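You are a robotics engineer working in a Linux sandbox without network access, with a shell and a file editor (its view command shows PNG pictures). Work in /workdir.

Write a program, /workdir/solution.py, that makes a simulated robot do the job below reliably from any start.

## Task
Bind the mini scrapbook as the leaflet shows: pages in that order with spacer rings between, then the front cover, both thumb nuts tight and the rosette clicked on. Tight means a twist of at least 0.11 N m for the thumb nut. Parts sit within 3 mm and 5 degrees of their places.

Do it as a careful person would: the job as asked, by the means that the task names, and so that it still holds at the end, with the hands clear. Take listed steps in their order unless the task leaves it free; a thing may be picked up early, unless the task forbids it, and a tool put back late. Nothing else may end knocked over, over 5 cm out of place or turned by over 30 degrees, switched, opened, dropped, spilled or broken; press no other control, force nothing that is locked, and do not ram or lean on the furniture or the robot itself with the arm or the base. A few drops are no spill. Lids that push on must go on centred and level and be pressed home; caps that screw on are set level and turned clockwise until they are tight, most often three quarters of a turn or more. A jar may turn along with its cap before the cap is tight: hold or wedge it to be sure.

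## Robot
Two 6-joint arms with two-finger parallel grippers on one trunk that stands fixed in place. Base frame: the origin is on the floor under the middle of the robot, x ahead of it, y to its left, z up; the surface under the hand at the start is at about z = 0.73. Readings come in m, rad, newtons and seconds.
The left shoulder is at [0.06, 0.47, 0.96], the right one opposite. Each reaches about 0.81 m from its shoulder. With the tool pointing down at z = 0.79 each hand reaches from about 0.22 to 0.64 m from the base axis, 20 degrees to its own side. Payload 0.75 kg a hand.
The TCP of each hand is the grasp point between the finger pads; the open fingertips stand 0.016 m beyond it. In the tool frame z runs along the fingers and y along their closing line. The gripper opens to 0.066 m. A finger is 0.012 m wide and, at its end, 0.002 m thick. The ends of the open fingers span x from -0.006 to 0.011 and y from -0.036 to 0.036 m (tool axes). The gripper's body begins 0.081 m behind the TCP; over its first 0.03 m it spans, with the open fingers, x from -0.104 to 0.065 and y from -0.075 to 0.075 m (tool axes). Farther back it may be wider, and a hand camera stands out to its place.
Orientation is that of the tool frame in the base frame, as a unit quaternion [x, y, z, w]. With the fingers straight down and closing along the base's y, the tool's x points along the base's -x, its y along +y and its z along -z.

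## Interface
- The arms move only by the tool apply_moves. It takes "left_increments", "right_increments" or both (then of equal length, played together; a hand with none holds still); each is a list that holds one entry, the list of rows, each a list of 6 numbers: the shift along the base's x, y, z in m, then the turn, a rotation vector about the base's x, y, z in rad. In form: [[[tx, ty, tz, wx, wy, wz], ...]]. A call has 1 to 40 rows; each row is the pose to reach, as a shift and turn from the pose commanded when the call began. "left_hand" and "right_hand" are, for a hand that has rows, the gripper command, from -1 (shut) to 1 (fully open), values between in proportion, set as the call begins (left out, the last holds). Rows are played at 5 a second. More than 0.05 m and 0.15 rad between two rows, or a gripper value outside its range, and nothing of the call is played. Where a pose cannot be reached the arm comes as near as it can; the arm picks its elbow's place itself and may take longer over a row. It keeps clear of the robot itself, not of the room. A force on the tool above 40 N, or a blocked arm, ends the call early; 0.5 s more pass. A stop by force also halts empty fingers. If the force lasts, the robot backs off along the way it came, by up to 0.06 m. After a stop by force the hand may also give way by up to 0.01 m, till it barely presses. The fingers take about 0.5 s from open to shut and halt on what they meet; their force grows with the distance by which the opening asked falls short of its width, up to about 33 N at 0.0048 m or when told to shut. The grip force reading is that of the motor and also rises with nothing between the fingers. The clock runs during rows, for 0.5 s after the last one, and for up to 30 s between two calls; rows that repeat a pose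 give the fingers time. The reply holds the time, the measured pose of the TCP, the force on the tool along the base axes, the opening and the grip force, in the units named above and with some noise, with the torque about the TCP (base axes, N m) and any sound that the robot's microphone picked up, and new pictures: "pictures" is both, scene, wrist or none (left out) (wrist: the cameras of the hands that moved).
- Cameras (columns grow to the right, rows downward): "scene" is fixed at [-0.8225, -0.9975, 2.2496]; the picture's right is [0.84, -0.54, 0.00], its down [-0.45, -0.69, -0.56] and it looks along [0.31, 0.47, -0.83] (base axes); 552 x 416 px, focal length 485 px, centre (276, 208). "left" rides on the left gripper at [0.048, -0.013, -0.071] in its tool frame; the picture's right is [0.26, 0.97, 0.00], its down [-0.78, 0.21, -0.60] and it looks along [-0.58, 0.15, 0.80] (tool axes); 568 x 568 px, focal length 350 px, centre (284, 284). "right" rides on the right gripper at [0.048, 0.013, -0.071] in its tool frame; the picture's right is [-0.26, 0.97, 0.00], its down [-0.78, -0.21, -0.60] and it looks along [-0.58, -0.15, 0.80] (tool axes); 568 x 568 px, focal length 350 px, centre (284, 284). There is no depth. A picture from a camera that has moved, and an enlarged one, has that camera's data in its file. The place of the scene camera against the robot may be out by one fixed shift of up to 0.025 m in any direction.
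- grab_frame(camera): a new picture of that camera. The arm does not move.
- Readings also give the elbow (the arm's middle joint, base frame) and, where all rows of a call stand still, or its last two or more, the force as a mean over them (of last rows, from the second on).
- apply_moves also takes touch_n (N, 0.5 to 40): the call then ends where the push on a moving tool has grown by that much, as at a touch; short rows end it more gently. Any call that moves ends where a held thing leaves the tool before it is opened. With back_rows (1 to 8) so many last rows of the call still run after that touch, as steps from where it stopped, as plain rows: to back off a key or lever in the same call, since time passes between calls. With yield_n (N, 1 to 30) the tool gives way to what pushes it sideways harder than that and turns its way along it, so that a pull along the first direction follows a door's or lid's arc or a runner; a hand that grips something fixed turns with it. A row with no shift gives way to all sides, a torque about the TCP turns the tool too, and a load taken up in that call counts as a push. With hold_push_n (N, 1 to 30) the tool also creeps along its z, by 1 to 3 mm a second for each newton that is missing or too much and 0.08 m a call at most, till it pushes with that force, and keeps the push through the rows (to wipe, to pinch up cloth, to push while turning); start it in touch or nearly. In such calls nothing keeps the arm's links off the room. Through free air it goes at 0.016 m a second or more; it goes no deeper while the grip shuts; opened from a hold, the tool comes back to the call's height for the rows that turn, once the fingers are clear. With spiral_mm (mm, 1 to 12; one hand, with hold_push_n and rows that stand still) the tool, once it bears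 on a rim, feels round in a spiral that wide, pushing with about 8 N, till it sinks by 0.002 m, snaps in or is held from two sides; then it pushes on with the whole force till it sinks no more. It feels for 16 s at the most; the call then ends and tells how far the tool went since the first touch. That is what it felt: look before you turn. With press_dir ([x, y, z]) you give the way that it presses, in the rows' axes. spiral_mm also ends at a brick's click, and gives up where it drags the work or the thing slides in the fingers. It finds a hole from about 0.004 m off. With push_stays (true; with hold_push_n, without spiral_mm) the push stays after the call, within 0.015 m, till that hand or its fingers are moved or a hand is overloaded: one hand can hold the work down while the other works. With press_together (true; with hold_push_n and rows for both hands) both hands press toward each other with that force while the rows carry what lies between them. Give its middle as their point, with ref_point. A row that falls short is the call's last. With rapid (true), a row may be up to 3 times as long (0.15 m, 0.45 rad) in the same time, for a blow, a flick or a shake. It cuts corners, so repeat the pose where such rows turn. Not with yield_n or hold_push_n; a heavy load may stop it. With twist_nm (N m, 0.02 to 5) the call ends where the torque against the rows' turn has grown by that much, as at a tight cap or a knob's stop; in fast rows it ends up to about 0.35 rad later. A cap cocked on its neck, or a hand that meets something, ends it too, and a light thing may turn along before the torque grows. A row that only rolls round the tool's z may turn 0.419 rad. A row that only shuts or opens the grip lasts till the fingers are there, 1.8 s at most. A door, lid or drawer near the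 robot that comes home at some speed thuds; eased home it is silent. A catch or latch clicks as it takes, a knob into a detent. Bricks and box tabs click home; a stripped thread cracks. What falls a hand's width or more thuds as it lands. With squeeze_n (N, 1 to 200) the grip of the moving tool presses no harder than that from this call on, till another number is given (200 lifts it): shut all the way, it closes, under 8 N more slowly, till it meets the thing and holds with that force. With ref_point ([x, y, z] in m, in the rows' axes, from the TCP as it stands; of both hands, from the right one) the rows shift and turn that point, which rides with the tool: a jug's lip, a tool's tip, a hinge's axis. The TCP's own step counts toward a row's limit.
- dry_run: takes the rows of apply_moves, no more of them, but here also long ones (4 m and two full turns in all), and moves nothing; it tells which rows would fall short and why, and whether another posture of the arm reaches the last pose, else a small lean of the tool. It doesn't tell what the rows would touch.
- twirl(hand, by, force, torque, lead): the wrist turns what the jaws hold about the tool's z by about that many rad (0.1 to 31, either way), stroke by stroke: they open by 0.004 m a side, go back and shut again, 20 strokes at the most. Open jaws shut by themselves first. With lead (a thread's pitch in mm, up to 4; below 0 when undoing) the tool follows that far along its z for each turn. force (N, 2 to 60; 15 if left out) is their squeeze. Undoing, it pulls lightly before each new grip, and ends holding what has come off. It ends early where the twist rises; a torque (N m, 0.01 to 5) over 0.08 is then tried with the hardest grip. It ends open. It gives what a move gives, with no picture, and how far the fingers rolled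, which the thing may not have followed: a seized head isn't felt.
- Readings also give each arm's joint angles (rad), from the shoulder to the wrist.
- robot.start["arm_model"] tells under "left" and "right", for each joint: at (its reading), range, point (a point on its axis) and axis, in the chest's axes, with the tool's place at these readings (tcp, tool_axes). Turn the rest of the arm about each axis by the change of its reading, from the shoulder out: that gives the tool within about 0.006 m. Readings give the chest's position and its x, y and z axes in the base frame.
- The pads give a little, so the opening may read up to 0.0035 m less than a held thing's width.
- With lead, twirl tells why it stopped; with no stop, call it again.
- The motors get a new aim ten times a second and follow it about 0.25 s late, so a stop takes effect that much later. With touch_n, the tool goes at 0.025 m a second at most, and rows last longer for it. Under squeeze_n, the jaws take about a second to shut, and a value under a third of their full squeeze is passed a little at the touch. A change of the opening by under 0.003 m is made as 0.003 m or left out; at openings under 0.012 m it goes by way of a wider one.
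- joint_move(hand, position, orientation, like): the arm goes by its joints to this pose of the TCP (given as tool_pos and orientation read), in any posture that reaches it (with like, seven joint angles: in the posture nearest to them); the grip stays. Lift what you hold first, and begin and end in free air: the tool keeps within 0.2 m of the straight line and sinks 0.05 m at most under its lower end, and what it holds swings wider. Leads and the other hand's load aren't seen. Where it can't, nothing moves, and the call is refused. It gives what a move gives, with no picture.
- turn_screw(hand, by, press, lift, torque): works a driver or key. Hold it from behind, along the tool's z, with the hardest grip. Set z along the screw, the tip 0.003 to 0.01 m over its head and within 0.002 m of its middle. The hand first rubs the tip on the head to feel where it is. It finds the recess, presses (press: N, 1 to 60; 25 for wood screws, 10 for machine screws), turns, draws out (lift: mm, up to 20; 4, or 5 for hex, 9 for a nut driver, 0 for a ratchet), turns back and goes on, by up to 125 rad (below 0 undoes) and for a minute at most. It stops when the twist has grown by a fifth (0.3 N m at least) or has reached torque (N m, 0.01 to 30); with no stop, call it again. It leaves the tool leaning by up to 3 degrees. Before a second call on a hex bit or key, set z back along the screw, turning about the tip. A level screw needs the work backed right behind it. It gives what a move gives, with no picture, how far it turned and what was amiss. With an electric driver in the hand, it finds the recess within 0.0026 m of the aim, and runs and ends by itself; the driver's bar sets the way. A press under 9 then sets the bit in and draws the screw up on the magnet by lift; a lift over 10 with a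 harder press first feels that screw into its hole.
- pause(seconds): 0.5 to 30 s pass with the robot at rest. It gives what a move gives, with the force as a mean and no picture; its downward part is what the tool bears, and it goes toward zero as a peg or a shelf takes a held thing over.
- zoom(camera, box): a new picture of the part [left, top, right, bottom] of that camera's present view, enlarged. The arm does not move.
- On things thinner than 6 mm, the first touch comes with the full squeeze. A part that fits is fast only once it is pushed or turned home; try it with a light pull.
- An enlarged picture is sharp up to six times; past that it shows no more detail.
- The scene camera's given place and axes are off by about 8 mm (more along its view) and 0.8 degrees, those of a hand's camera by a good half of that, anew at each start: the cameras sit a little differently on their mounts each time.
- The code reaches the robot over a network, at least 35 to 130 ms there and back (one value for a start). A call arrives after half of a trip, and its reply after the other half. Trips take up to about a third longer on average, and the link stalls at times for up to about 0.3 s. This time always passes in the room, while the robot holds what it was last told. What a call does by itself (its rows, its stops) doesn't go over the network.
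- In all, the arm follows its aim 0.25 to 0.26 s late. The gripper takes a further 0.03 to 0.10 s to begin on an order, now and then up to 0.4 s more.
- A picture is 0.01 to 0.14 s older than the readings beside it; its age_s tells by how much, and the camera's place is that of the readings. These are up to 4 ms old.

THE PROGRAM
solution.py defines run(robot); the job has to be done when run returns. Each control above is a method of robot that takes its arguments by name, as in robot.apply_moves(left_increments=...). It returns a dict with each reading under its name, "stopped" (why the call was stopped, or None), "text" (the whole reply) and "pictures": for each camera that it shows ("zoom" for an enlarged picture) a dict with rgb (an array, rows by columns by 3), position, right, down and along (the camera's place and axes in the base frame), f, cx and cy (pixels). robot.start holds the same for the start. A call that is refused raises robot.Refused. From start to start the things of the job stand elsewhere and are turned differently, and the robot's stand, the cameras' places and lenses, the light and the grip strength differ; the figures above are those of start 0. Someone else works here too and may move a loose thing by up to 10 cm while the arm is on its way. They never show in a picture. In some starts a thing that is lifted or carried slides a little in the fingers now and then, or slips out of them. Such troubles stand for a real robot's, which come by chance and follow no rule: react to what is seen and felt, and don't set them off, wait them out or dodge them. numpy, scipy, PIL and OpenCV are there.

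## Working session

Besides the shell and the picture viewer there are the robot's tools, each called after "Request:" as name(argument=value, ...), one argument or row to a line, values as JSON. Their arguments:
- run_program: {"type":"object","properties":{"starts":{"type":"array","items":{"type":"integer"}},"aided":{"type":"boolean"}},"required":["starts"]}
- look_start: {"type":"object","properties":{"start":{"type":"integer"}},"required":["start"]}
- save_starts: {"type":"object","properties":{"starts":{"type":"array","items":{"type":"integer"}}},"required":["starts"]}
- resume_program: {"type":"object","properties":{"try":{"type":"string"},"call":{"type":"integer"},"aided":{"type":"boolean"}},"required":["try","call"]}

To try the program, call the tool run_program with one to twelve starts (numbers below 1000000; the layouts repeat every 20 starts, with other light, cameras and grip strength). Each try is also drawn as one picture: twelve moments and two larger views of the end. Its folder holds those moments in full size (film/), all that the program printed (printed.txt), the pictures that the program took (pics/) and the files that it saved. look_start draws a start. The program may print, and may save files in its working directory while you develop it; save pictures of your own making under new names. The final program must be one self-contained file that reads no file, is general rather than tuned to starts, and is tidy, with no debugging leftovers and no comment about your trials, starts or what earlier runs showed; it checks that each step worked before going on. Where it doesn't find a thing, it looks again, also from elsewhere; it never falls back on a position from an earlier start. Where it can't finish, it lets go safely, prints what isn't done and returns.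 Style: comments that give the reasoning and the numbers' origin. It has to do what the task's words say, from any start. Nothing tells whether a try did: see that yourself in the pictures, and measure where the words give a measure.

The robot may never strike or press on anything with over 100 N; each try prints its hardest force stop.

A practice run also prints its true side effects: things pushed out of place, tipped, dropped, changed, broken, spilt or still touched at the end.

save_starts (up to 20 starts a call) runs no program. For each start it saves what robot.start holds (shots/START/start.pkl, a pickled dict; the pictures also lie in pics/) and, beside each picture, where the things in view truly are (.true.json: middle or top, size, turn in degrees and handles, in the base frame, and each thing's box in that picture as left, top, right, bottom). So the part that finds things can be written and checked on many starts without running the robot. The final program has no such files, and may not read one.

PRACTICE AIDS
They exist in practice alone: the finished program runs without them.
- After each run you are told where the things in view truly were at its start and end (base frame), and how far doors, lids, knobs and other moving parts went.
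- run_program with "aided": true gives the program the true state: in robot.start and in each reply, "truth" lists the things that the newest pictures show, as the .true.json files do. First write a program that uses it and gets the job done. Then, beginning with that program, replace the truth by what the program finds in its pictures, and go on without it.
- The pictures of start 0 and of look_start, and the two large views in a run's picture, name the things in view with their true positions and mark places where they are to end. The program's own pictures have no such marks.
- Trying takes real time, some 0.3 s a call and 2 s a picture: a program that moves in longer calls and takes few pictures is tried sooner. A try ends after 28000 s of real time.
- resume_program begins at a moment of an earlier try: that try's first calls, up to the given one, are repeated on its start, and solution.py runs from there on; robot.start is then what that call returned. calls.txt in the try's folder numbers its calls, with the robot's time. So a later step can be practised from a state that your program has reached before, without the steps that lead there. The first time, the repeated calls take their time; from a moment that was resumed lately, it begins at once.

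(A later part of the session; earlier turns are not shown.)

```bash
cd /workdir && cat src/a_geom.py && cat src/d_arm.py
```

```text
from itertools import product

import cv2
import numpy as np
from scipy.ndimage import gaussian_filter1d
from scipy.spatial.transform import Rotation

# ---------------------------------------------------------------------------
# Rigid motions. Poses are 4 x 4 matrices; a twist is (shift, rotation vector).
# ---------------------------------------------------------------------------
MM = 0.001
EX, EY, EZ = np.eye(3)


def rot(vector):
    return cv2.Rodrigues(np.asarray(vector, float))[0]


def rotvec(matrix):
    return Rotation.from_matrix(matrix).as_rotvec()


def pose(shift=(0, 0, 0), turn=np.eye(3)):
    result = np.eye(4)
    result[:3, :3], result[:3, 3] = turn, shift
    return result


def inv(frame):
    return pose(-frame[:3, :3].T @ frame[:3, 3], frame[:3, :3].T)


def apply(frame, points):
    return points @ frame[:3, :3].T + frame[:3, 3]


def from_twist(twist):
    return pose(twist[:3], rot(twist[3:]))


def to_twist(frame):
    return np.r_[frame[:3, 3], rotvec(frame[:3, :3])]


def adjoint(frame):
    """Carries a twist out of the given frame into its parent."""
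    turn = frame[:3, :3]
    return np.block([[turn, np.cross(frame[:3, 3], turn.T).T], [np.zeros((3, 3)), turn]])


def flat_pose(x, y, z=0.0, yaw=0.0):
    return pose((x, y, z), rot(yaw * EZ))


def yaw_of(frame):
    return np.arctan2(frame[1, 0], frame[0, 0])


def tilt_of(frame):
    return np.arccos(np.clip(frame[2, 2], -1, 1))


def raised(frame, height):
    return pose(height * EZ) @ frame


def norm(vector):
    return float(np.linalg.norm(vector))


def level(frame):
    return flat_pose(*frame[:3, 3], yaw_of(frame))


def leaning(azimuth, lean):
    """Tool axes with a level closing line and the fingers leaning toward the azimuth."""
    return rot(azimuth * EZ) @ rot(-lean * EY) @ np.diag([-1.0, 1.0, -1.0])


# ---------------------------------------------------------------------------
# The arms
# ---------------------------------------------------------------------------
JOINTS = [0, 1, 3, 4, 5, 6]     # the third of the seven readings is a dummy
SHOULDER = 1
WRIST_TO_TCP = 0.2
OPENING = 0.066
TRAVEL = 0.105                  # TCP height at which fingers and load clear the posts by 25 mm
MAX_LEAN = np.radians(48)       # beyond this the hand's camera comes down to the table

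# The shoulder's friction grows with its load. These are the radians, per N m of load, by
# which it hangs under its command going down, and by which the command must rise to lift it.
SAG, STICTION = 0.002, 0.0042
# At this lag per N m, shoulder and elbow neither sink nor creep up.
NEUTRAL = 0.0015
# How far the other joints trail their commands while they turn.
TRAIL = np.array([0.003, 0.0, 0.002, 0.006, 0.004, 0.006])
# N m for each radian by which a joint's command leads it.
STIFFNESS = np.array([250, 250, 160, 60, 60, 60])

# The middle of the pads, 3 mm behind the fingertips.
PAD = np.array([3.8, 0, 12]) * MM
# The jaws square up a nut's 16 flats as they close, so strokes count in whole flats.
FLAT = 2 * np.pi / 16

# Where the hand cameras are meant to sit, in the tool's frame.
MOUNTS = {"left": pose((0.04803, -0.01275, -0.07095), rot(np.radians([-31.11, -23.95, 72.48]))),
          "right": pose((0.04803, 0.01275, -0.07095), rot(np.radians([-25.67, -33.34, 100.86])))}

# The outline of the right hand's open fingers as its camera sees it (the left is its
# mirror image): start and end in mm, and the way out of the finger.
FINGER_OUTLINE = [
    ((-1.1, 32.9, 13.0), (-9.8, 35.2, -14.1), -EX), ((-0.9, -32.0, 12.9), (-9.05, -33.6, -14.5), -EX),
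    ((0.6, 32.85, 14.55), (6.6, 32.95, 14.7), EZ), ((0.6, -32.0, 14.2), (6.6, -32.05, 14.3), EZ),
    ((10.0, 33.3, 13.0), (15.8, 43.1, -13.0), EX), ((9.6, -33.4, 13.0), (15.7, -42.2, -13.6), EX),
]

# A wedge round one finger, from the same outline: x, distance behind its pad, z.
FINGER = MM * np.array([(-1.3, 0, 15.5), (9.3, 0, 15.5), (-1.3, 2, 15.5), (9.3, 2, 15.5),
                        (-24, 0, -55), (24, 0, -55), (-24, 27, -55), (24, 27, -55)])


def hand_points(width):
    """Points on the outside of the fingers and on the face of the gripper's body."""
    fingers = [(FINGER[index] + share * (FINGER[index + 4] - FINGER[index]) + width / 2 * EY) * (1, side, 1)
               for index in range(4) for share in (0, 0.1, 0.2, 0.35, 0.5, 0.75, 1) for side in (-1, 1)]
    body = [(x, y, -0.081) for x in np.linspace(-0.104, 0.065, 10) for y in np.linspace(-0.075, 0.075, 9)]
    return np.array(fingers + body)


# How far the truth may lie from the readings (one deviation): the six joints' zeros, the
# give of four joints per N m of weight, the base's shift and tilt, the camera's mount.
ERROR_SPREAD = np.r_[0.1, [0.03] * 4, 0.06, [0.004] * 4, 0.03, 0.03, 0.004, 0.01, 0.01,
                     [0.005] * 3, [0.008] * 3]
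ZEROS, GIVE, BASE_SHIFT, BASE_TILT, MOUNT = (slice(a, b) for a, b in
                                             ((0, 6), (6, 10), (10, 13), (13, 15), (15, 21)))
# What a single look leaves unexplained: the readings' noise and the kit's own tolerances.
LOOK_NOISE = np.diag([0.2 * MM] * 3 + [0.0012] * 3)


class Kinematics:
    """One arm's chain of joints in the robot's base frame."""

    def __init__(self, start, side):
        model = start["arm_model"][side]
        chest = np.array([0.0, 0.0, round(start["chest position"][2], 2)])
        self.zero, self.limits = (np.array(model[key])[JOINTS] for key in ("at", "range"))
        self.points = np.array(model["point"])[JOINTS] + chest
        axes = np.array(model["axis"])[JOINTS]
        self.axes = axes / np.linalg.norm(axes, axis=1)[:, None]
        self.tool = pose(model["tcp"] + chest,
                         Rotation.from_matrix(np.transpose(model["tool_axes"])).as_matrix())

    def chain(self, angles):
        """The tool's pose, and each joint's axis and a point on it."""
        frame, axes, points = np.eye(4), [], []
        for axis, point, angle in zip(self.axes, self.points, angles - self.zero):
            axes.append(frame[:3, :3] @ axis)
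            points.append(apply(frame, point))
            turn = rot(axis * angle)
            frame = frame @ pose(point - turn @ point, turn)
        return frame @ self.tool, np.array(axes), np.array(points)

    def forward(self, angles):
        return self.chain(angles)[0]

    def inverse(self, goal, angles):
        angles = np.array(angles, float)
        for _ in range(60):
            tool, axes, points = self.chain(angles)
            miss = np.r_[goal[:3, 3] - tool[:3, 3], rotvec(goal[:3, :3] @ tool[:3, :3].T)]
            if np.abs(miss).max() < 1e-6:
                break
            jacobian = np.c_[np.cross(axes, tool[:3, 3] - points), axes].T
            step = np.linalg.solve(jacobian.T @ jacobian + 1e-6 * np.eye(6), jacobian.T @ miss)
            angles += step * min(1, 0.3 / np.abs(step).max())
            angles[2] = max(angles[2], 0.2)     # stay with the elbow up
        return angles

    def loads(self, angles):
        """Torques of the links' weight (about 0.9 kg each) on the four middle joints."""
        tool, axes, points = self.chain(angles)
        weights = [(1, (points[1] + points[2]) / 2), (2, (points[2] + points[4]) / 2),
                   (4, (2 * points[4] + tool[:3, 3]) / 3)]
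        return np.array([sum(np.cross(at - points[joint], -9 * EZ) @ axes[joint]
                             for link, at in weights if link >= joint) for joint in (1, 2, 3, 4)])


class Calibration:
    """Learns, from looks at the mat and the fingers, where the tool truly is."""

    def __init__(self, kinematics, side, base):
        self.kinematics, self.nominal_mount, self.nominal_base = kinematics, MOUNTS[side], base
        self.errors = np.zeros(len(ERROR_SPREAD))
        self.covariance = np.diag(ERROR_SPREAD ** 2)
        self.looks = []

    @property
    def mount(self):
        return self.nominal_mount @ from_twist(self.errors[MOUNT])

    @property
    def base(self):
        shoulder = pose(self.kinematics.points[SHOULDER])
        offset = from_twist(np.r_[self.errors[BASE_SHIFT], self.errors[BASE_TILT], 0])
        return self.nominal_base @ shoulder @ offset @ inv(shoulder)

    def offsets(self, loads):
        return self.errors[ZEROS] + np.r_[0, self.errors[GIVE] * loads, 0]

    def tool(self, angles):
        return self.base @ self.kinematics.forward(angles + self.offsets(self.kinematics.loads(angles)))

    def effects(self, angles, point):
        """The twist of a point of the tool for a turn of each joint, one in a row."""
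        tool, axes, points = self.kinematics.chain(angles + self.errors[ZEROS])
        turn = self.base[:3, :3].T
        return np.c_[np.cross(axes, apply(tool, point) - points) @ turn, axes @ turn]

    def angles(self, goal, near):
        """The joint readings at which the tool is truly at the goal."""
        true = self.kinematics.inverse(inv(self.base) @ goal, near + self.errors[ZEROS])
        return true - self.offsets(self.kinematics.loads(true - self.errors[ZEROS]))

    def camera(self, angles, loads):
        """The camera's pose, and its twist (own frame) for each of the errors."""
        tool, axes, points = self.kinematics.chain(angles + self.offsets(loads))
        camera = tool @ self.mount
        axes = np.vstack([axes, EX, EY])
        points = np.vstack([points, points[[SHOULDER, SHOULDER]]])
        turns = adjoint(inv(camera)) @ np.c_[np.cross(points, axes), axes].T
        shifts = adjoint(inv(camera))[:, :3]
        return self.base @ camera, np.c_[turns[:, :6], turns[:, 1:5] * loads, shifts,
                                         turns[:, 6:], np.eye(6)]

    def spread(self, angles):
        """The camera's pose and the twists (own frame) by which it may be off."""
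        camera, jacobian = self.camera(angles, self.kinematics.loads(angles))
        return camera, np.linalg.cholesky(jacobian @ self.covariance @ jacobian.T + LOOK_NOISE ** 2)

    def learn(self, angles, fit):
        """Adds a fit of the mat, or with no angles one of the fingers, and solves anew."""
        seen = inv(fit.pose)
        # Neighbouring edge samples share their faults, so they count a quarter each.
        information = adjoint(seen).T @ fit.information @ adjoint(seen) / 4
        covariance = np.linalg.inv(information + np.eye(6)) + LOOK_NOISE ** 2
        loads = None if angles is None else self.kinematics.loads(angles)
        self.looks.append((angles, loads, seen, np.linalg.inv(np.linalg.cholesky(covariance))))
        for _ in range(3):
            normal, pull = np.diag(ERROR_SPREAD ** -2.0), self.errors / ERROR_SPREAD ** 2
            for look in self.looks:
                miss, jacobian = self.residual(*look)
                # One look that disagrees with the others loses its say.
                weight = 1 if look is self.looks[-1] and len(self.looks) < 8 else 1 / (1 + miss @ miss / 40)
                normal, pull = normal + weight * jacobian.T @ jacobian, pull + weight * jacobian.T @ miss
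            self.covariance = np.linalg.inv(normal)
            self.errors = self.errors - self.covariance @ pull

    def residual(self, angles, loads, seen, whiten):
        if angles is None:
            camera, jacobian = self.mount, np.eye(len(self.errors))[MOUNT]
        else:
            camera, jacobian = self.camera(angles, loads)
        return whiten @ to_twist(inv(seen) @ camera), whiten @ jacobian


class Arm:
    def __init__(self, robot, side):
        self.robot, self.side = robot, side
        self.sign = 1 if side == "left" else -1
        self.kinematics = Kinematics(robot.start, side)
        self.calibration = Calibration(self.kinematics, side, pose(-MAT_HEIGHT * EZ))
        self.read(robot.start)
        self.goal = self.angles.copy()      # the readings that were last asked for
        self.command = self.angles.copy()   # what was sent to get them
        self.rising = False
        self.grey = None
        self.lens = self.view(robot.start["pictures"][side])
        self.parked = False
        self.load, self.held = None, None   # the thing in the hand, and its pose in the tool
        self.heard = ""

    def read(self, reply):
        self.reply = reply
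        tool = pose(reply[self.side + "_tool_pos"],
                    Rotation.from_quat(reply[self.side + "_orientation"]).as_matrix())
        # The tool's pose is read more finely than the joints, so the angles come from it.
        self.angles = self.kinematics.inverse(tool, np.array(reply[self.side + "_joint angles"])[JOINTS])
        self.width = reply[self.side + "_gripper_width"]
        self.force = np.array(reply[self.side + "_ft_force"])
        # Only the light roll joint bears the twist about the fingers, so it reads best.
        self.twist = -tool[:3, 2] @ reply[self.side + "_moment"]

    def take_over(self):
        """Rows count from the last command. That is unknown at first and after a stop,
        so one is given outright, which keeps the arm where it is."""
        self.goal, self.rising = self.angles, False
        self.command = self.neutral
        tool = self.kinematics.forward(self.command)
        try:
            self.read(self.robot.joint_move(
                hand=self.side, position=tool[:3, 3].tolist(),
                orientation=Rotation.from_matrix(tool[:3, :3]).as_quat().tolist(),
                like=np.insert(self.command, 2, 0).tolist()))
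        except self.robot.Refused:
            self.command = self.angles

    @property
    def neutral(self):
        """The command that leaves the arm where it is."""
        return self.angles - NEUTRAL * np.r_[0, self.kinematics.loads(self.angles)[:2], 0, 0, 0]

    @property
    def tool(self):
        return self.calibration.tool(self.angles)

    @property
    def lead(self):
        """How far the command lies under the tool."""
        return (self.tool - self.calibration.tool(self.command))[2, 3]

    @property
    def aim(self):
        return self.calibration.tool(self.goal)

    @property
    def camera(self):
        return self.tool @ self.calibration.mount

    @property
    def shoulder(self):
        return apply(self.calibration.base, self.kinematics.points[SHOULDER])

    @property
    def holding(self):
        """The pads give by up to 3.5 mm; a thing that has turned in them reads otherwise."""
        return self.load is not None and -self.load.give < self.width - self.load.width < 2 * MM

    @property
    def snapped(self):
        return "snap" in self.heard or "click" in self.heard

    def reaches(self, tool, slack=0.0):
        """The straight arm has 0.606 m to the wrist and wavers, so it is stretched that
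        far only where the hand already leans a lot."""
        reach = min(0.565 + 0.04 * (np.pi - tilt_of(tool)) + slack, 0.599)
        return norm(apply(tool, -WRIST_TO_TCP * EZ) - self.shoulder) <= reach

    def can_take(self, tool):
        """Whether the joints have that pose, with room to steer."""
        if not self.reaches(tool) or not self.reaches(raised(tool, TRAVEL - tool[2, 3])):
            return False
        angles = self.calibration.angles(tool, np.array([self.bearing(tool[:3, 3]), 0.5, 1.3, 0, 1.2, 0]))
        low, high = self.kinematics.limits.T
        return (np.abs(to_twist(inv(tool) @ self.calibration.tool(angles))).max() < 0.002
                and (angles > low + 0.04).all() and (angles < high - 0.04).all() and angles[4] > 0.25)

    def bearing(self, point):
        x, y, _ = point - self.shoulder
        return np.arctan2(y, x)

    def send(self, commands, width=None, **options):
        """Plays joint commands as rows, split where the interface's limits ask for it."""
        longest = 0.92 * np.array([0.05, 0.15]) * (3 if options.get("rapid") else 1)
        if width is not None:
            options[self.side + "_hand"] = float(np.clip(2 * width / OPENING - 1, -1, 1))
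        steps = [self.command]
        for command in commands:
            change = to_twist(inv(self.kinematics.forward(steps[-1])) @ self.kinematics.forward(command))
            count = 1 + int(max(norm(change[:3]) / longest[0], norm(change[3:]) / longest[1]))
            steps += list(np.linspace(steps[-1], command, count + 1)[1:])
        for first in range(1, len(steps), 40):
            chunk = steps[first:first + 40]
            origin = self.kinematics.forward(self.command)
            rows = [[*(tool[:3, 3] - origin[:3, 3]), *rotvec(tool[:3, :3] @ origin[:3, :3].T)]
                    for tool in map(self.kinematics.forward, chunk)]
            options[self.side + "_increments"] = [np.array(rows).tolist()]
            self.read(self.robot.apply_moves(**options))
            self.command, self.parked = chunk[-1], False
            self.heard += self.reply["text"]
            if self.reply["stopped"] or "out of reach" in self.reply["text"]:
                self.take_over()
                return False
        return True

    def follow(self, tools, **options):
        """Moves through true poses of the tool, allowing for the joints' lag."""
        commands = []
        for tool in tools:
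            goal = self.calibration.angles(tool, self.goal)
            if abs(goal[SHOULDER] - self.goal[SHOULDER]) > 0.002:
                self.rising = goal[SHOULDER] < self.goal[SHOULDER]
            self.goal = goal
            sag = (SAG + STICTION * self.rising) * self.kinematics.loads(goal)[0]
            commands.append(goal - sag * np.eye(6)[SHOULDER])
        return self.send(commands, **options)

    def path(self, *stops, step=0.03):
        """Poses from the last aim through the stops. The wrist goes in straight lines,
        which keeps it within reach, and the fingertips' height changes evenly."""
        tools, start = [], self.aim
        for stop in stops:
            turn = rotvec(stop[:3, :3] @ start[:3, :3].T)
            wrists = [apply(end, -WRIST_TO_TCP * EZ) for end in (start, stop)]
            count = 1 + int(max(norm(stop[:3, 3] - start[:3, 3]) / step, norm(turn) / 0.11))
            for share in np.arange(1, count + 1) / count:
                axes = rot(share * turn) @ start[:3, :3]
                at = wrists[0] + share * (wrists[1] - wrists[0]) + WRIST_TO_TCP * axes[:, 2]
                at[2] = start[2, 3] + share * (stop[2, 3] - start[2, 3])
                tools.append(pose(at, axes))
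            start = stop
        return tools

    def move(self, *stops, step=0.03, rest=1, **options):
        return self.follow(self.path(*stops, step=step) + [stops[-1]] * rest, **options)

    def steer(self, point, drop, shift=np.zeros(3), yaw=0.0, **options):
        """One step down. The wrist alone makes the sideways shift of a point of the tool,
        since the big joints stick for several millimetres; it tilts 0.3 degrees per mm."""
        calibration = self.calibration
        command = calibration.angles(raised(calibration.tool(self.command), -drop), self.command)
        effect = calibration.effects(self.angles, point)[3:, [0, 1, 5]]
        command[3:] += np.linalg.lstsq(effect.T, np.r_[shift[:2], yaw], rcond=0.02)[0]
        rows = 1 + int(abs(drop) / (4 * MM))
        done = self.send(np.linspace(self.command, command, rows + 1)[1:], **options)
        self.goal, self.rising = self.angles, False
        return done

    def miss(self, goal, point):
        """How far a point of the tool is from where the goal has it, and the turn about z."""
        tool = self.tool
        return apply(tool, point) - apply(goal, point), rotvec(tool[:3, :3] @ goal[:3, :3].T)[2]

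    def descend(self, goal, point, clearance, tolerance, play=0.05, stride=12 * MM):
        """Brings a point of the tool down through free air to `clearance` over its goal.

        The shoulder has 25 mm of play when it reverses, so the hand only goes down. It
        wavers by 0.7 mm on the way, and more after steering, so it steers by the mean of
        its misses. False if it ends over 1 mm beyond the tolerance.
        """
        mean, count = np.zeros(2), 0
        for _ in range(16):
            shift, yaw = self.miss(goal, point)
            trace('desc', shift, yaw, self)
            mean, count = (count * mean + shift[:2]) / (count + 1), min(count + 1, 2)
            left = shift[2] - clearance
            centred = norm(mean) < tolerance + 0.02 * max(left, 0) and abs(yaw) < play
            if left < (MM if centred else -1.5 * MM):
                break
            if centred:
                moved = self.steer(point, np.clip(0.7 * left, 1.2 * MM, stride))
            else:
                moved = self.steer(point, np.clip(0.35 * left, 0, stride / 2), -0.85 * mean, -0.7 * yaw)
                mean, count = 0.15 * mean, 0.4
            # A command that runs on ahead means that the hand has landed on something.
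            if not moved or self.lead > 12 * MM:
                return moved and left < 3 * MM and norm(mean) < tolerance + MM
        return norm(mean) < tolerance + MM and left < 3 * MM

    def sink(self, goal, point, preload, step):
        """Goes on straight down to the goal; False if something holds the tool up.

        The arm is a spring of about 0.6 N per mm, so the lead of the command, which stops
        growing at `preload`, sets the push.
        """
        lead = 0.0
        for _ in range(20):
            shift, yaw = self.miss(goal, point)
            trace('sink %.1f' % (lead * 1000), shift, yaw, self)
            drop = np.clip(0.75 * shift[2], 1.5 * MM, step)
            if shift[2] < 0.8 * MM or lead > preload or not self.steer(point, drop):
                break
            lead = max(0.9 * lead + drop - (shift[2] - self.miss(goal, point)[0][2]), 0)
        return shift[2] < 0.8 * MM

    def set_width(self, width, **options):
        """A row that stands still lasts until the fingers are there."""
        self.send([self.command] * 2, width, **options)
        self.goal = self.angles

    def pushing(self, angles, point):
        """How far each joint's command must lead it for one newton straight down. A command
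        that simply lay lower would also push outward, by two thirds as much, and tip the book."""
        return -self.calibration.effects(angles, point)[:, 2] / STIFFNESS

    def press(self, point, force):
        """Bears down with a point of the tool, harder and harder, until something snaps."""
        lead, rest = self.pushing(self.angles, point), self.neutral
        for push in np.arange(4, force + 1, 2.5):
            if self.snapped or not self.send([rest + push * lead] * 2):
                break
            trace3(push, point, self)
        self.send(np.linspace(self.command, self.neutral, 4))
        self.goal = self.angles

    def pivot(self, angles, centre, azimuth):
        """Puts the pads at `centre`, level and facing that way, by all joints but the
        shoulder; None if that cannot be done."""
        free, angles = np.arange(6) != SHOULDER, angles.copy()
        across = np.c_[EZ, rot(azimuth * EZ) @ EX]
        for _ in range(8):
            tool, effect = self.calibration.tool(angles), self.calibration.effects(angles, PAD)[free]
            miss = np.r_[apply(tool, PAD) - centre, tool[:3, 1] @ across]
            if norm(miss) < 0.1 * MM:
                return angles if self.reaches(tool, slack=1) else None
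            effect = np.c_[effect[:, :3], np.cross(effect[:, 3:], tool[:3, 1]) @ across]
            angles[free] -= np.linalg.solve(effect.T, miss).clip(-0.4, 0.4)
        return None

    def swing(self, stance, centre, drift, flats):
        """Joint readings that turn the jaws clockwise about `centre`, by up to so many flats,
        while the pads move by `drift` for each flat.

        The sticky shoulder stays as in the stance. A hand that has to lean then leans more
        toward the stroke's ends, and the pads pivot on the nut; 10 degrees are allowed.
        """
        middle = self.bearing(centre)
        stroke = [self.pivot(stance, centre, middle)]
        if stroke[0] is None:
            return []
        least = tilt_of(self.calibration.tool(stroke[0])) - np.radians(10)
        for count in range(1, flats + 1):
            # 2 % more makes up for the wrist's play.
            ends = [self.pivot(stroke[end], centre - way * count * drift / 2,
                               middle + way * count * 0.51 * FLAT) for end, way in ((0, 1), (-1, -1))]
            if any(end is None or tilt_of(self.calibration.tool(end)) < least for end in ends):
                break
            stroke = [ends[0], *stroke, ends[1]]
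        return np.array(stroke)

    def sweep(self, stroke, width, push=0, **options):
        """Works the jaws and then plays a stroke, bearing down with `push` newtons."""
        lead = push * np.array([self.pushing(angles, PAD) for angles in stroke])
        lead[:, SHOULDER] *= 0.4    # its friction bears the rest, and it stays put
        lag = self.neutral - self.angles + TRAIL * np.sign(np.diff(stroke, axis=0, prepend=[self.angles]))
        self.heard = ""
        # Opening jaws first give up the last stroke's push, or the hand would drop.
        done = self.send([self.command if push else self.neutral] * 2 + list(stroke + lag + lead),
                         width, **options)
        self.goal = self.angles
        return done

    def picture(self, points=None):
        """The hand camera's view, enlarged round the given points if that gains anything."""
        if points is not None:
            pixels = self.lens.project(apply(inv(self.camera), points))
            low, high = pixels.min(0).clip(0), np.minimum(pixels.max(0), self.lens.size)
            # Enlarging shows no more detail past six times.
            side = int(max((high - low).max() + 40, self.lens.size[0] / 6))
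            if side < 0.7 * self.lens.size[0]:
                left, top = ((low + high - side) / 2).clip(0, self.lens.size - side).astype(int).tolist()
                reply = self.robot.zoom(camera=self.side, box=[left, top, left + side, top + side])
                return self.view(reply["pictures"]["zoom"])
        return self.view(self.robot.grab_frame(camera=self.side)["pictures"][self.side])

    def view(self, picture):
        if self.grey is None:
            self.grey = mat_colour(picture["rgb"])
        view = View(picture, self.grey)
        margin = 1.2 * MM + 1.5 * np.sqrt(np.diag(self.calibration.covariance)[MOUNT][:3].max())
        for side in (-1, 1):
            corners = np.array([(x + (margin if x > 0 else -margin),
                                 side * (self.width / 2 + y + (margin if y else -margin)),
                                 z + margin * (z > 0)) for x, y, z in FINGER])
            view.hide(apply(inv(self.calibration.mount), corners))
        return view

    def fit_fingers(self, views):
        """Fits the open fingers in the mean of several views, where all else blurs away."""
        view = View({"rgb": np.mean([view.rgb for view in views], 0), "f": views[0].focal,
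                     "cx": views[0].centre[0] + 0.5, "cy": views[0].centre[1] + 0.5}, self.grey)
        mirror = np.array([1, -self.sign, 1]) * MM
        samples = np.concatenate([segment(start * mirror, end * mirror, out, -0.7 * BRIGHTNESS, MM)
                                  for start, end, out in FINGER_OUTLINE])
        mount = self.calibration.mount
        # The mount may be 10 mm off, which is 40 pixels.
        return Fit(view, lambda eye: samples, inv(mount), adjoint(mount) * ERROR_SPREAD[MOUNT],
                   (60, 40, 20, 10, 5, 3))

    def fit_mat(self, view, things):
        camera, spread = self.calibration.spread(self.angles)
        # Three deviations of the view's middle, in pixels, set how far the search goes.
        distance = camera[2, 3] / max(-camera[2, 2], 0.5)
        doubt = 3 * view.focal * norm(spread[:2] / distance + spread[[4, 3]] * [[1], [-1]])
        reaches = [reach for reach in (20, 14, 10, 7, 5) if reach < 1.5 * doubt] + [4, 3]
        return Fit(view, lambda eye: visible_edges(things, eye), inv(camera),
                   adjoint(camera) @ spread * 2, reaches)
```

```bash
cd /workdir && cat src/e_job.py src/z_run.py dev/hook.py dev/x12.py dev/x6.py build.sh
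```

```text
# ---------------------------------------------------------------------------
# The job
# ---------------------------------------------------------------------------
APPROACH = 0.03     # moves end this far above a goal, since they may be 10 mm off
TIGHT = 0.11        # N m, as the task has it

# The robot's own platform in its base frame, as it shows in the pictures.
PLATFORM = Thing("platform", "wood")
PLATFORM.boxes = [np.array([(-1, -1, 0), (0.19, 1, 0.835)])]

# Where to aim, in mm outward and sideways, at one try after another. A hand that meets
# something is pushed outward, so it begins a little inward.
TRIES = MM * np.array([(-0.3, 0, 0), (-0.3, 0, 0), (-1.1, 0, 0), (0.6, 0, 0),
                       (-0.3, 0.8, 0), (-0.3, -0.8, 0), (-1.8, 0, 0), (1.3, 0, 0)])


class Unfinished(Exception):
    """A step could not be done."""


class Bench:
    """The two arms, what they know of the kit, and their ways of looking and moving."""

    def __init__(self, robot):
        self.robot = robot
        self.left, self.right = Arm(robot, "left"), Arm(robot, "right")
        self.arms = self.right, self.left
        self.mat, self.back = Mat(), BackCover()
        self.sheets = [Sheet(colour) for colour in SHEET_COLOURS]
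        self.rings = [Ring(flat_pose(x, y, RING_STAND_HEIGHT)) for x, y in RING_STANDS]
        self.nuts, self.rosette, self.stud = [Nut(), Nut()], Rosette(), Stud()
        self.undone = [*self.sheets, *self.rings, *self.nuts, self.rosette]

    def things(self, but=None):
        things = (self.mat, self.back, *self.sheets, *self.rings, *self.nuts, self.rosette)
        return [thing for thing in things if thing.place is not None and thing is not but]

    def other(self, arm):
        return self.left if arm is self.right else self.right

    def nearest(self, point):
        return min(self.arms, key=lambda arm: norm(point - arm.shoulder))

    def room(self, arm, tool, width, but):
        """The least distance from the hand to the platform or any thing but one."""
        points = apply(tool, hand_points(width))
        PLATFORM.place = arm.calibration.base
        return min(thing.distance(points).min() for thing in (PLATFORM, *self.things(but)))

    def over(self, arm, point, azimuth, lean=0.0, slack=0.0):
        """The tool at a point, leaning at least as asked and as far as the reach needs."""
        while lean < MAX_LEAN and not arm.reaches(pose(point, leaning(azimuth, lean)), slack):
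            lean += 0.02
        return pose(point, leaning(azimuth, lean))

    def travel(self, arm, goal, height=TRAVEL, **options):
        """Up, across and down, once the other arm is out of the way."""
        if not self.other(arm).parked:
            self.park(self.other(arm))
        return arm.move(*self.arch(arm.aim, goal, height), **options)

    @staticmethod
    def arch(start, goal, height):
        if norm((start - goal)[:3, 3] * (1, 1, 0)) < 0.015:
            height = min(height, max(start[2, 3], goal[2, 3] + 0.015))
        return [raised(end, height - end[2, 3]) for end in (start, goal) if end[2, 3] < height] + [goal]

    def park(self, arm):
        """Over the arm's own end of the table, well clear of the other's work."""
        goal = arm.calibration.base @ pose((0.33, 0.36 * arm.sign, MAT_HEIGHT + 0.17),
                                           leaning(-0.4 * arm.sign, 0.0))
        for _ in range(3):
            if arm.move(*self.arch(arm.aim, goal, TRAVEL), step=0.045, rest=0):
                break
        arm.parked = True

    def find_kit(self, arm):
        """Looks for the mat from above until the sheets on this side are seen with it."""
        for x, y in ((0.30, 0.2), (0.36, 0.2), (0.26, 0.28), (0.30, 0.12), (0.40, 0.28), (0.24, 0.15)):
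            self.travel(arm, pose((x, y * arm.sign, 0.23), leaning(0.0, 0.0)), step=0.045, rest=2)
            arm.grey = None
            view = arm.picture()
            if not arm.calibration.looks:
                fingers = arm.fit_fingers([arm.lens, view])
                if fingers.support < 0.8:
                    continue
                arm.calibration.learn(None, fingers)
            mat = find_mat(view, raised(arm.camera, MAT_HEIGHT))
            places = sheets_on_stands(view, inv(mat) @ raised(arm.camera, MAT_HEIGHT))
            sheets = [sheet for sheet in self.sheets
                      if sheet.colour in places and places[sheet.colour][1, 3] * arm.sign > 0]
            if len(sheets) >= 2:
                for sheet in sheets:
                    sheet.place = places[sheet.colour]
                arm.calibration.nominal_base = inv(mat)
                fit = arm.fit_mat(view, self.things())
                if fit.support > 0.5:
                    arm.calibration.learn(arm.angles, fit)
                    return
                arm.calibration.nominal_base = pose(-MAT_HEIGHT * EZ)
        raise Unfinished("the kit was not found")

    def survey(self, arm):
        """Learns the arm's errors from the kit, seen from postures like those of the work."""
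        for x, y, z, turn, lean in ((-0.04, 0.12, 0.17, 0, 0), (-0.10, 0.22, 0.09, 40, 0),
                                    (-0.10, 0.30, 0.07, 0, 15), (0.05, 0.29, 0.08, -40, 25),
                                    (0.04, 0.20, 0.09, 0, 10), (-0.07, 0.03, 0.10, 0, 0),
                                    (0.01, 0.03, 0.11, -35, 25), (0.01, 0.03, 0.11, 25, 25)):
            point = np.array([x, y * arm.sign, z])
            azimuth = arm.bearing(point) + np.radians(turn) * arm.sign
            self.travel(arm, self.over(arm, point, azimuth, np.radians(lean)), z, step=0.045, rest=2)
            fit = arm.fit_mat(arm.picture(), self.things())
            if fit.support > 0.5 and fit.count > 60:
                arm.calibration.learn(arm.angles, fit)
        if len(arm.calibration.looks) < 6:
            raise Unfinished(f"the {arm.side} hand's camera does not make out the mat")

    def see(self, arm, view, thing, guess, doubt):
        """Takes up the thing's place if the view shows it near the guess."""
        known, thing.place = thing.place, guess
        place, support = locate(view, arm.camera, thing, self.things(but=thing), doubt)
        trace('see %s %.2f' % (thing.name, support), to_twist(inv(guess) @ place)[:3], tilt_of(place), arm)
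        thing.place = place if support > thing.proof else known
        return support > thing.proof

    def see_posts(self, arm, view):
        """The back cover shifts in the jig's play as things go on."""
        return self.see(arm, view, self.back, pose(JIG), doubts((1.2, 1.2, 0.2), (0.1, 0.1, 0.8)))

    def resting(self, thing, place, eye):
        """Slides a place along the line of sight on to the highest top that would bear it."""
        tops = [(other.place[2, 3] + high[2], other) for other in self.things(but=thing)
                if isinstance(other, Sheet) for _, high in other.boxes]
        for height, other in sorted(tops, key=lambda top: -top[0]):
            point = place[:3, 3] + (eye - place[:3, 3]) * height / eye[2]
            if other.distance(point) < MM:
                return pose(point, place[:3, :3])
        return place

    def search(self, thing):
        """Looks over the whole mat for a part, beginning where it was last known to be."""
        last = np.array([-0.075, 0, 0]) if thing.place is None else thing.place[:3, 3]
        thing.place = None
        spots = [np.array([x, y, 0.0]) for x in (-0.06, 0.08) for y in (-0.3, -0.15, 0.0, 0.15, 0.3)]
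        spots.sort(key=lambda spot: norm(spot - last))
        for turn, spot in product((0, 0.9), [last * (1, 1, 0)] + spots):
            arm = self.nearest(spot) if not turn or abs(spot[1]) > 0.1 else self.other(self.nearest(spot))
            azimuth = arm.bearing(spot) - turn * arm.sign * (abs(spot[1]) > 0.1)
            point = spot + rot(azimuth * EZ) @ (-0.02, 0, 0.16)
            self.travel(arm, self.over(arm, point, azimuth), step=0.045, rest=2, width=OPENING)
            if self.recognise(arm, thing):
                return
        raise Unfinished(f"the {thing.name} is nowhere to be seen")

    def recognise(self, arm, thing):
        """Tries the patches of the thing's colour in view for its shape, enlarged."""
        twins = [other for other in self.things() if other.name == thing.name]
        guesses = [self.resting(thing, place, arm.camera[:3, 3])
                   for place in likely_places(arm.picture(), arm.camera, thing)]
        guesses = [guess for guess in guesses if not any(
            other.distance(apply(guess, 3 * MM * EZ)) < 5 * MM for other in twins)]
        guesses.sort(key=lambda guess: self.mat.distance(guess[:3, 3]) < 5 * MM)
        for guess in guesses[:5]:
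            view = arm.picture(thing.corners(guess))
            for lift in (0, 6 * MM):    # on the mat, or on a stand
                eye = arm.camera[:3, 3]
                lifted = pose((eye - guess[:3, 3]) * lift / eye[2]) @ guess
                if self.see(arm, view, thing, lifted, lying(thing, 2, 3)):
                    if all(other.distance(apply(thing.place, 3 * MM * EZ)) > 3 * MM for other in twins):
                        return True
                    thing.place = None
        return False


    def prepare(self):
        for arm in self.arms:
            arm.take_over()
        for arm in self.arms:
            self.find_kit(arm)
            self.survey(arm)

    def steps(self):
        """The parts in the leaflet's order, each with its seat."""
        # Of the two ways to share the posts, the one whose longer reach is shorter.
        holes = min((HOLES, HOLES[::-1]), key=lambda holes: max(
            norm(JIG + hole - arm.shoulder) for arm, hole in zip(self.arms, holes)))
        height, rings = SHEET, sorted(self.rings, key=lambda ring: ring.place[0, 3])
        for sheet in self.sheets:
            first = self.nearest(sheet.place[:3, 3]) if sheet.place is not None else self.right
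            yield sheet.assign(self.back, height * EZ, POST_TOP)
            height += SHEET
            if not sheet.is_cover:
                for arm in (first, self.other(first)):
                    ring = next(ring for ring in rings if ring.carrier is None
                                and self.nearest(ring.place[:3, 3]) is arm)
                    yield ring.assign(self.back, holes[self.arms.index(arm)] + height * EZ, POST_TOP)
                height += RING
        for nut, hole in zip(self.nuts, HOLES[::-1]):
            yield nut.assign(self.back, hole + height * EZ, POST_TOP)
        self.stud.place = self.sheets[-1].seat @ pose(STUD)
        yield self.rosette.assign(self.stud, 0 * EZ, STUD_HEIGHT)

    def bind(self):
        """Does the steps in their order, and strikes each off the list once it is checked."""
        self.prepare()
        for part in self.steps():
            {Nut: self.screw, Rosette: self.click}.get(type(part), self.stack)(part)
            self.undone.remove(part)

    def withdraw(self):
        """Lets go of whatever is still held, and takes both hands away from the book."""
        for arm in self.arms:
            if arm.holding and arm.tool[2, 3] > TRAVEL - APPROACH / 2:
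                self.put_down(arm)
            if not arm.parked:
                arm.set_width(max(arm.width, min(arm.width + 0.012, OPENING)))
        for arm in sorted(self.arms, key=lambda arm: arm.parked):
            self.park(arm)


def run(robot):
    job = Job(robot)
    try:
        job.bind()
        print("The scrapbook is bound.")
    except (Unfinished, robot.Refused) as reason:
        print(f"Stopped: {reason}. Not done: {', '.join(part.name for part in job.undone)}.")
    job.withdraw()


import pickle, time, sys, types, traceback
np.set_printoptions(precision=1, suppress=True, linewidth=200)
LOG=open('log.txt','w',buffering=1); NOW=[0.0]; SEENT={}; NP=[0]
def log(*a): print('%6.1f'%NOW[0],*a,file=LOG)
def trace(tag, shift, turn, arm): log('  ',arm.side[0], tag, shift*1000, '%.1f'%np.degrees(turn), *((arm.force,'w %.1f lead %.1f'%(arm.width*1e3,arm.lead*1e3),[(np.round(np.array(t[1])*1e3).astype(int).tolist(),t[3]) for t in truth(arm.reply) if t[0]=='rosette' and getattr(arm.load,'name','')=='rosette']) if tag[:3]!='see' else ''))
def err(arm, goal=None):
    g = arm.aim if goal is None else goal; t = arm.tool
    return np.r_[(t[:3,3]-g[:3,3])*1000, np.degrees(rotvec(t[:3,:3]@g[:3,:3].T))]
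def save(job, name):
    r = job.robot; job.robot = job.left.robot = job.right.robot = None
    pickle.dump(job, open(name, 'wb')); job.robot = job.left.robot = job.right.robot = r
def truth(rep):
    T = rep.get('truth') or []; T = T if isinstance(T, list) else T['things']
    return [(t['name'].split()[-1], t['centre'], t.get('yaw'), t.get('tilt')) for t in T if 'centre' in t]
_m = sys.modules['sol'] = types.ModuleType('sol')
for _k, _v in list(globals().items()):
    if isinstance(_v, type) and _v.__module__ == __name__: _v.__module__ = 'sol'; setattr(_m, _k, _v)
def load_job(robot, name):
    job = pickle.load(open(name, 'rb')); job.robot = job.left.robot = job.right.robot = robot; return job
_learn = Calibration.learn
def learn(self, angles, fit):
    before = None if angles is None else self.tool(angles)
    _learn(self, angles, fit)
    if angles is not None: log('look sup %.2f n %d shift' % (fit.support, fit.count), (self.tool(angles)[:3,3]-before[:3,3])*1000)
Calibration.learn = learn
_read = Arm.read
def read(self, reply):
    _read(self, reply); NOW[0]=reply['time_s']
    for l in reply.get('text','').split('\n'):
        if not l.startswith(('stops so far','time_s','left_','right_','chest')) and 'joints allow' not in l and l.strip() and reply is not self.robot.start: log('TEXT', l[:260])
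Arm.read = read
_view = Arm.view
def view(self, picture):
    v=_view(self,picture); NP[0]+=1
    ok,jpg=cv2.imencode('.jpg',v.rgb[...,::-1],[cv2.IMWRITE_JPEG_QUALITY,97])
    pickle.dump(dict(side=self.side,jpg=jpg,f=v.focal,c=v.centre,angles=self.angles,tool=self.tool,cam=self.camera,width=self.width,grey=self.grey,held=getattr(self,'held',None),t=NOW[0]),open('views.pkl','ab'))
    log('PIC',NP[0]-1); return v
Arm.view=view
class Spy:
    def __init__(s,r,limit=3600): s.n=0; s.t0=time.time(); s.limit=limit; s.r=r; s.start=r.start; s.Refused=r.Refused; s.last=[]
    def __getattr__(s,k):
        f=getattr(s.r,k)
        def g(**kw):
            s.n+=1
            if time.time()-s.t0>s.limit or s.n>4000: log('WATCHDOG'); raise KeyboardInterrupt
            rep=f(**kw)
            if k in('grab_frame','zoom'):
                s.last=T=truth(rep)
                new=[t for t in T if t[0] in('page','ring','cover','nut','rosette','board','leaflet') and (t[0],tuple(t[1]),t[2],t[3]) not in SEENT]
                for t in new: SEENT[t[0],tuple(t[1]),t[2],t[3]]=1
                if new: log('TRUTH',' '.join('%s(%d,%d,%d|%d|%d)'%(t[0],*np.round(np.array(t[1])*1e3),t[2] or 0,t[3] or 0) for t in new))
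            return rep
        return g
def wrap(cls,name):
    f=getattr(cls,name)
    def g(self,*a,**k):
        log('>',name,*[getattr(x,'name',getattr(x,'side','')) for x in a]); r=f(self,*a,**k)
        if name=='plan': log('  plan',r[0].side,'lean %.0f'%(180-np.degrees(tilt_of(r[1]))),'at',a[0].place[:3,3]*1e3,'yaw %.0f'%np.degrees(yaw_of(a[0].place)))
        elif name in('thread','seated','tighten','click'): log('<',name,r)
        return r
    setattr(cls,name,g)
for _n in ('plan','pick','thread','put_down','lower','seated','nudge','regrip','search','stack','mount','release','screw','tighten','click'):
    if hasattr(Job,_n): wrap(Job,_n)
_sw=Arm.set_width
def sw(self,w,**k): _sw(self,w,**k); log('  width %.1f -> %.1f force %.1f'%(w*1e3,self.width*1e3,self.reply[self.side+'_grasp_force']))
Arm.set_width=sw

def nuts(rep): return [(*np.round(np.array(t[1])*1e3).astype(int).tolist(),int(t[2]),t[3]) for t in truth(rep) if t[0]=='nut' and t[1][2]>.77]
def trace2(tag,A,centre):
    T=A.tool; m=apply(T,PAD)-centre; c=np.cross(T[:3,1],EZ)
    log(tag,'%.1f %.1f z%.1f'%(m@c*1e3,m@T[:3,1]*1e3,m[2]*1e3),'az %.0f lean %.0f'%(np.degrees(np.arctan2(c[1],c[0])),180-np.degrees(tilt_of(T))),'w %.1f g %.0f'%(A.width*1e3,A.reply[A.side+'_grasp_force']),'tw %.2f'%A.twist,'e',np.round((A.command-A.angles)*1e3).astype(int),nuts(A.reply))
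for _n in ('stance',): wrap(Job,_n)

def trace3(push,point,A):
    T=A.tool; J=A.calibration.effects(A.angles,np.zeros(3)); W=np.r_[A.force,A.reply[A.side+'_moment']]
    W=np.r_[A.calibration.base[:3,:3]@W[:3],A.calibration.base[:3,:3]@W[3:]]
    log('press',push,apply(T,point)*1e3,'F',A.force,'e',np.round((A.command-A.angles)*1e3).astype(int),'tau',np.round(J@W,2).tolist(),'w %.1f'%(A.width*1e3),[(np.round(np.array(t[1])*1e3).astype(int).tolist(),t[3]) for t in truth(A.reply) if t[0] in('rosette','cover')])
for _n in ('run_down',): wrap(Job,_n)
def run(robot):
    robot=Spy(robot,2400); job=Job(robot); k=-1
    try:
        job.prepare()
        cover=job.sheets[-1]; job.stack(cover.assign(job.back,SHEET*EZ,POST_TOP))
        for nut,hole in zip(job.nuts,HOLES[::-1]): job.screw(nut.assign(job.back,hole+.051*EZ,POST_TOP))
    except Exception: log(traceback.format_exc()); print(traceback.format_exc()[-200:])
    job.withdraw()
def run(robot):
    robot=Spy(robot,4200); job=Job(robot); k=-1
    try:
        job.prepare(); save(job,'job0.pkl')
        for k,part in enumerate(job.steps()):
            if isinstance(part,Nut): break
            job.stack(part); job.undone.remove(part)
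    except Exception: log(traceback.format_exc()); print(traceback.format_exc()[-200:])
    job.withdraw()
    save(job,'job.pkl'); print('parts',k)
    import resource; print('cpu',time.process_time(),'MB',resource.getrusage(0).ru_maxrss//1024,'real',time.time()-robot.t0)
#!/bin/sh
cd /workdir; cat src/[a-z]_*.py > solution.py; if [ -n "$1" ]; then cat dev/hook.py "$@" >> solution.py; fi; python3 -m py_compile solution.py
```

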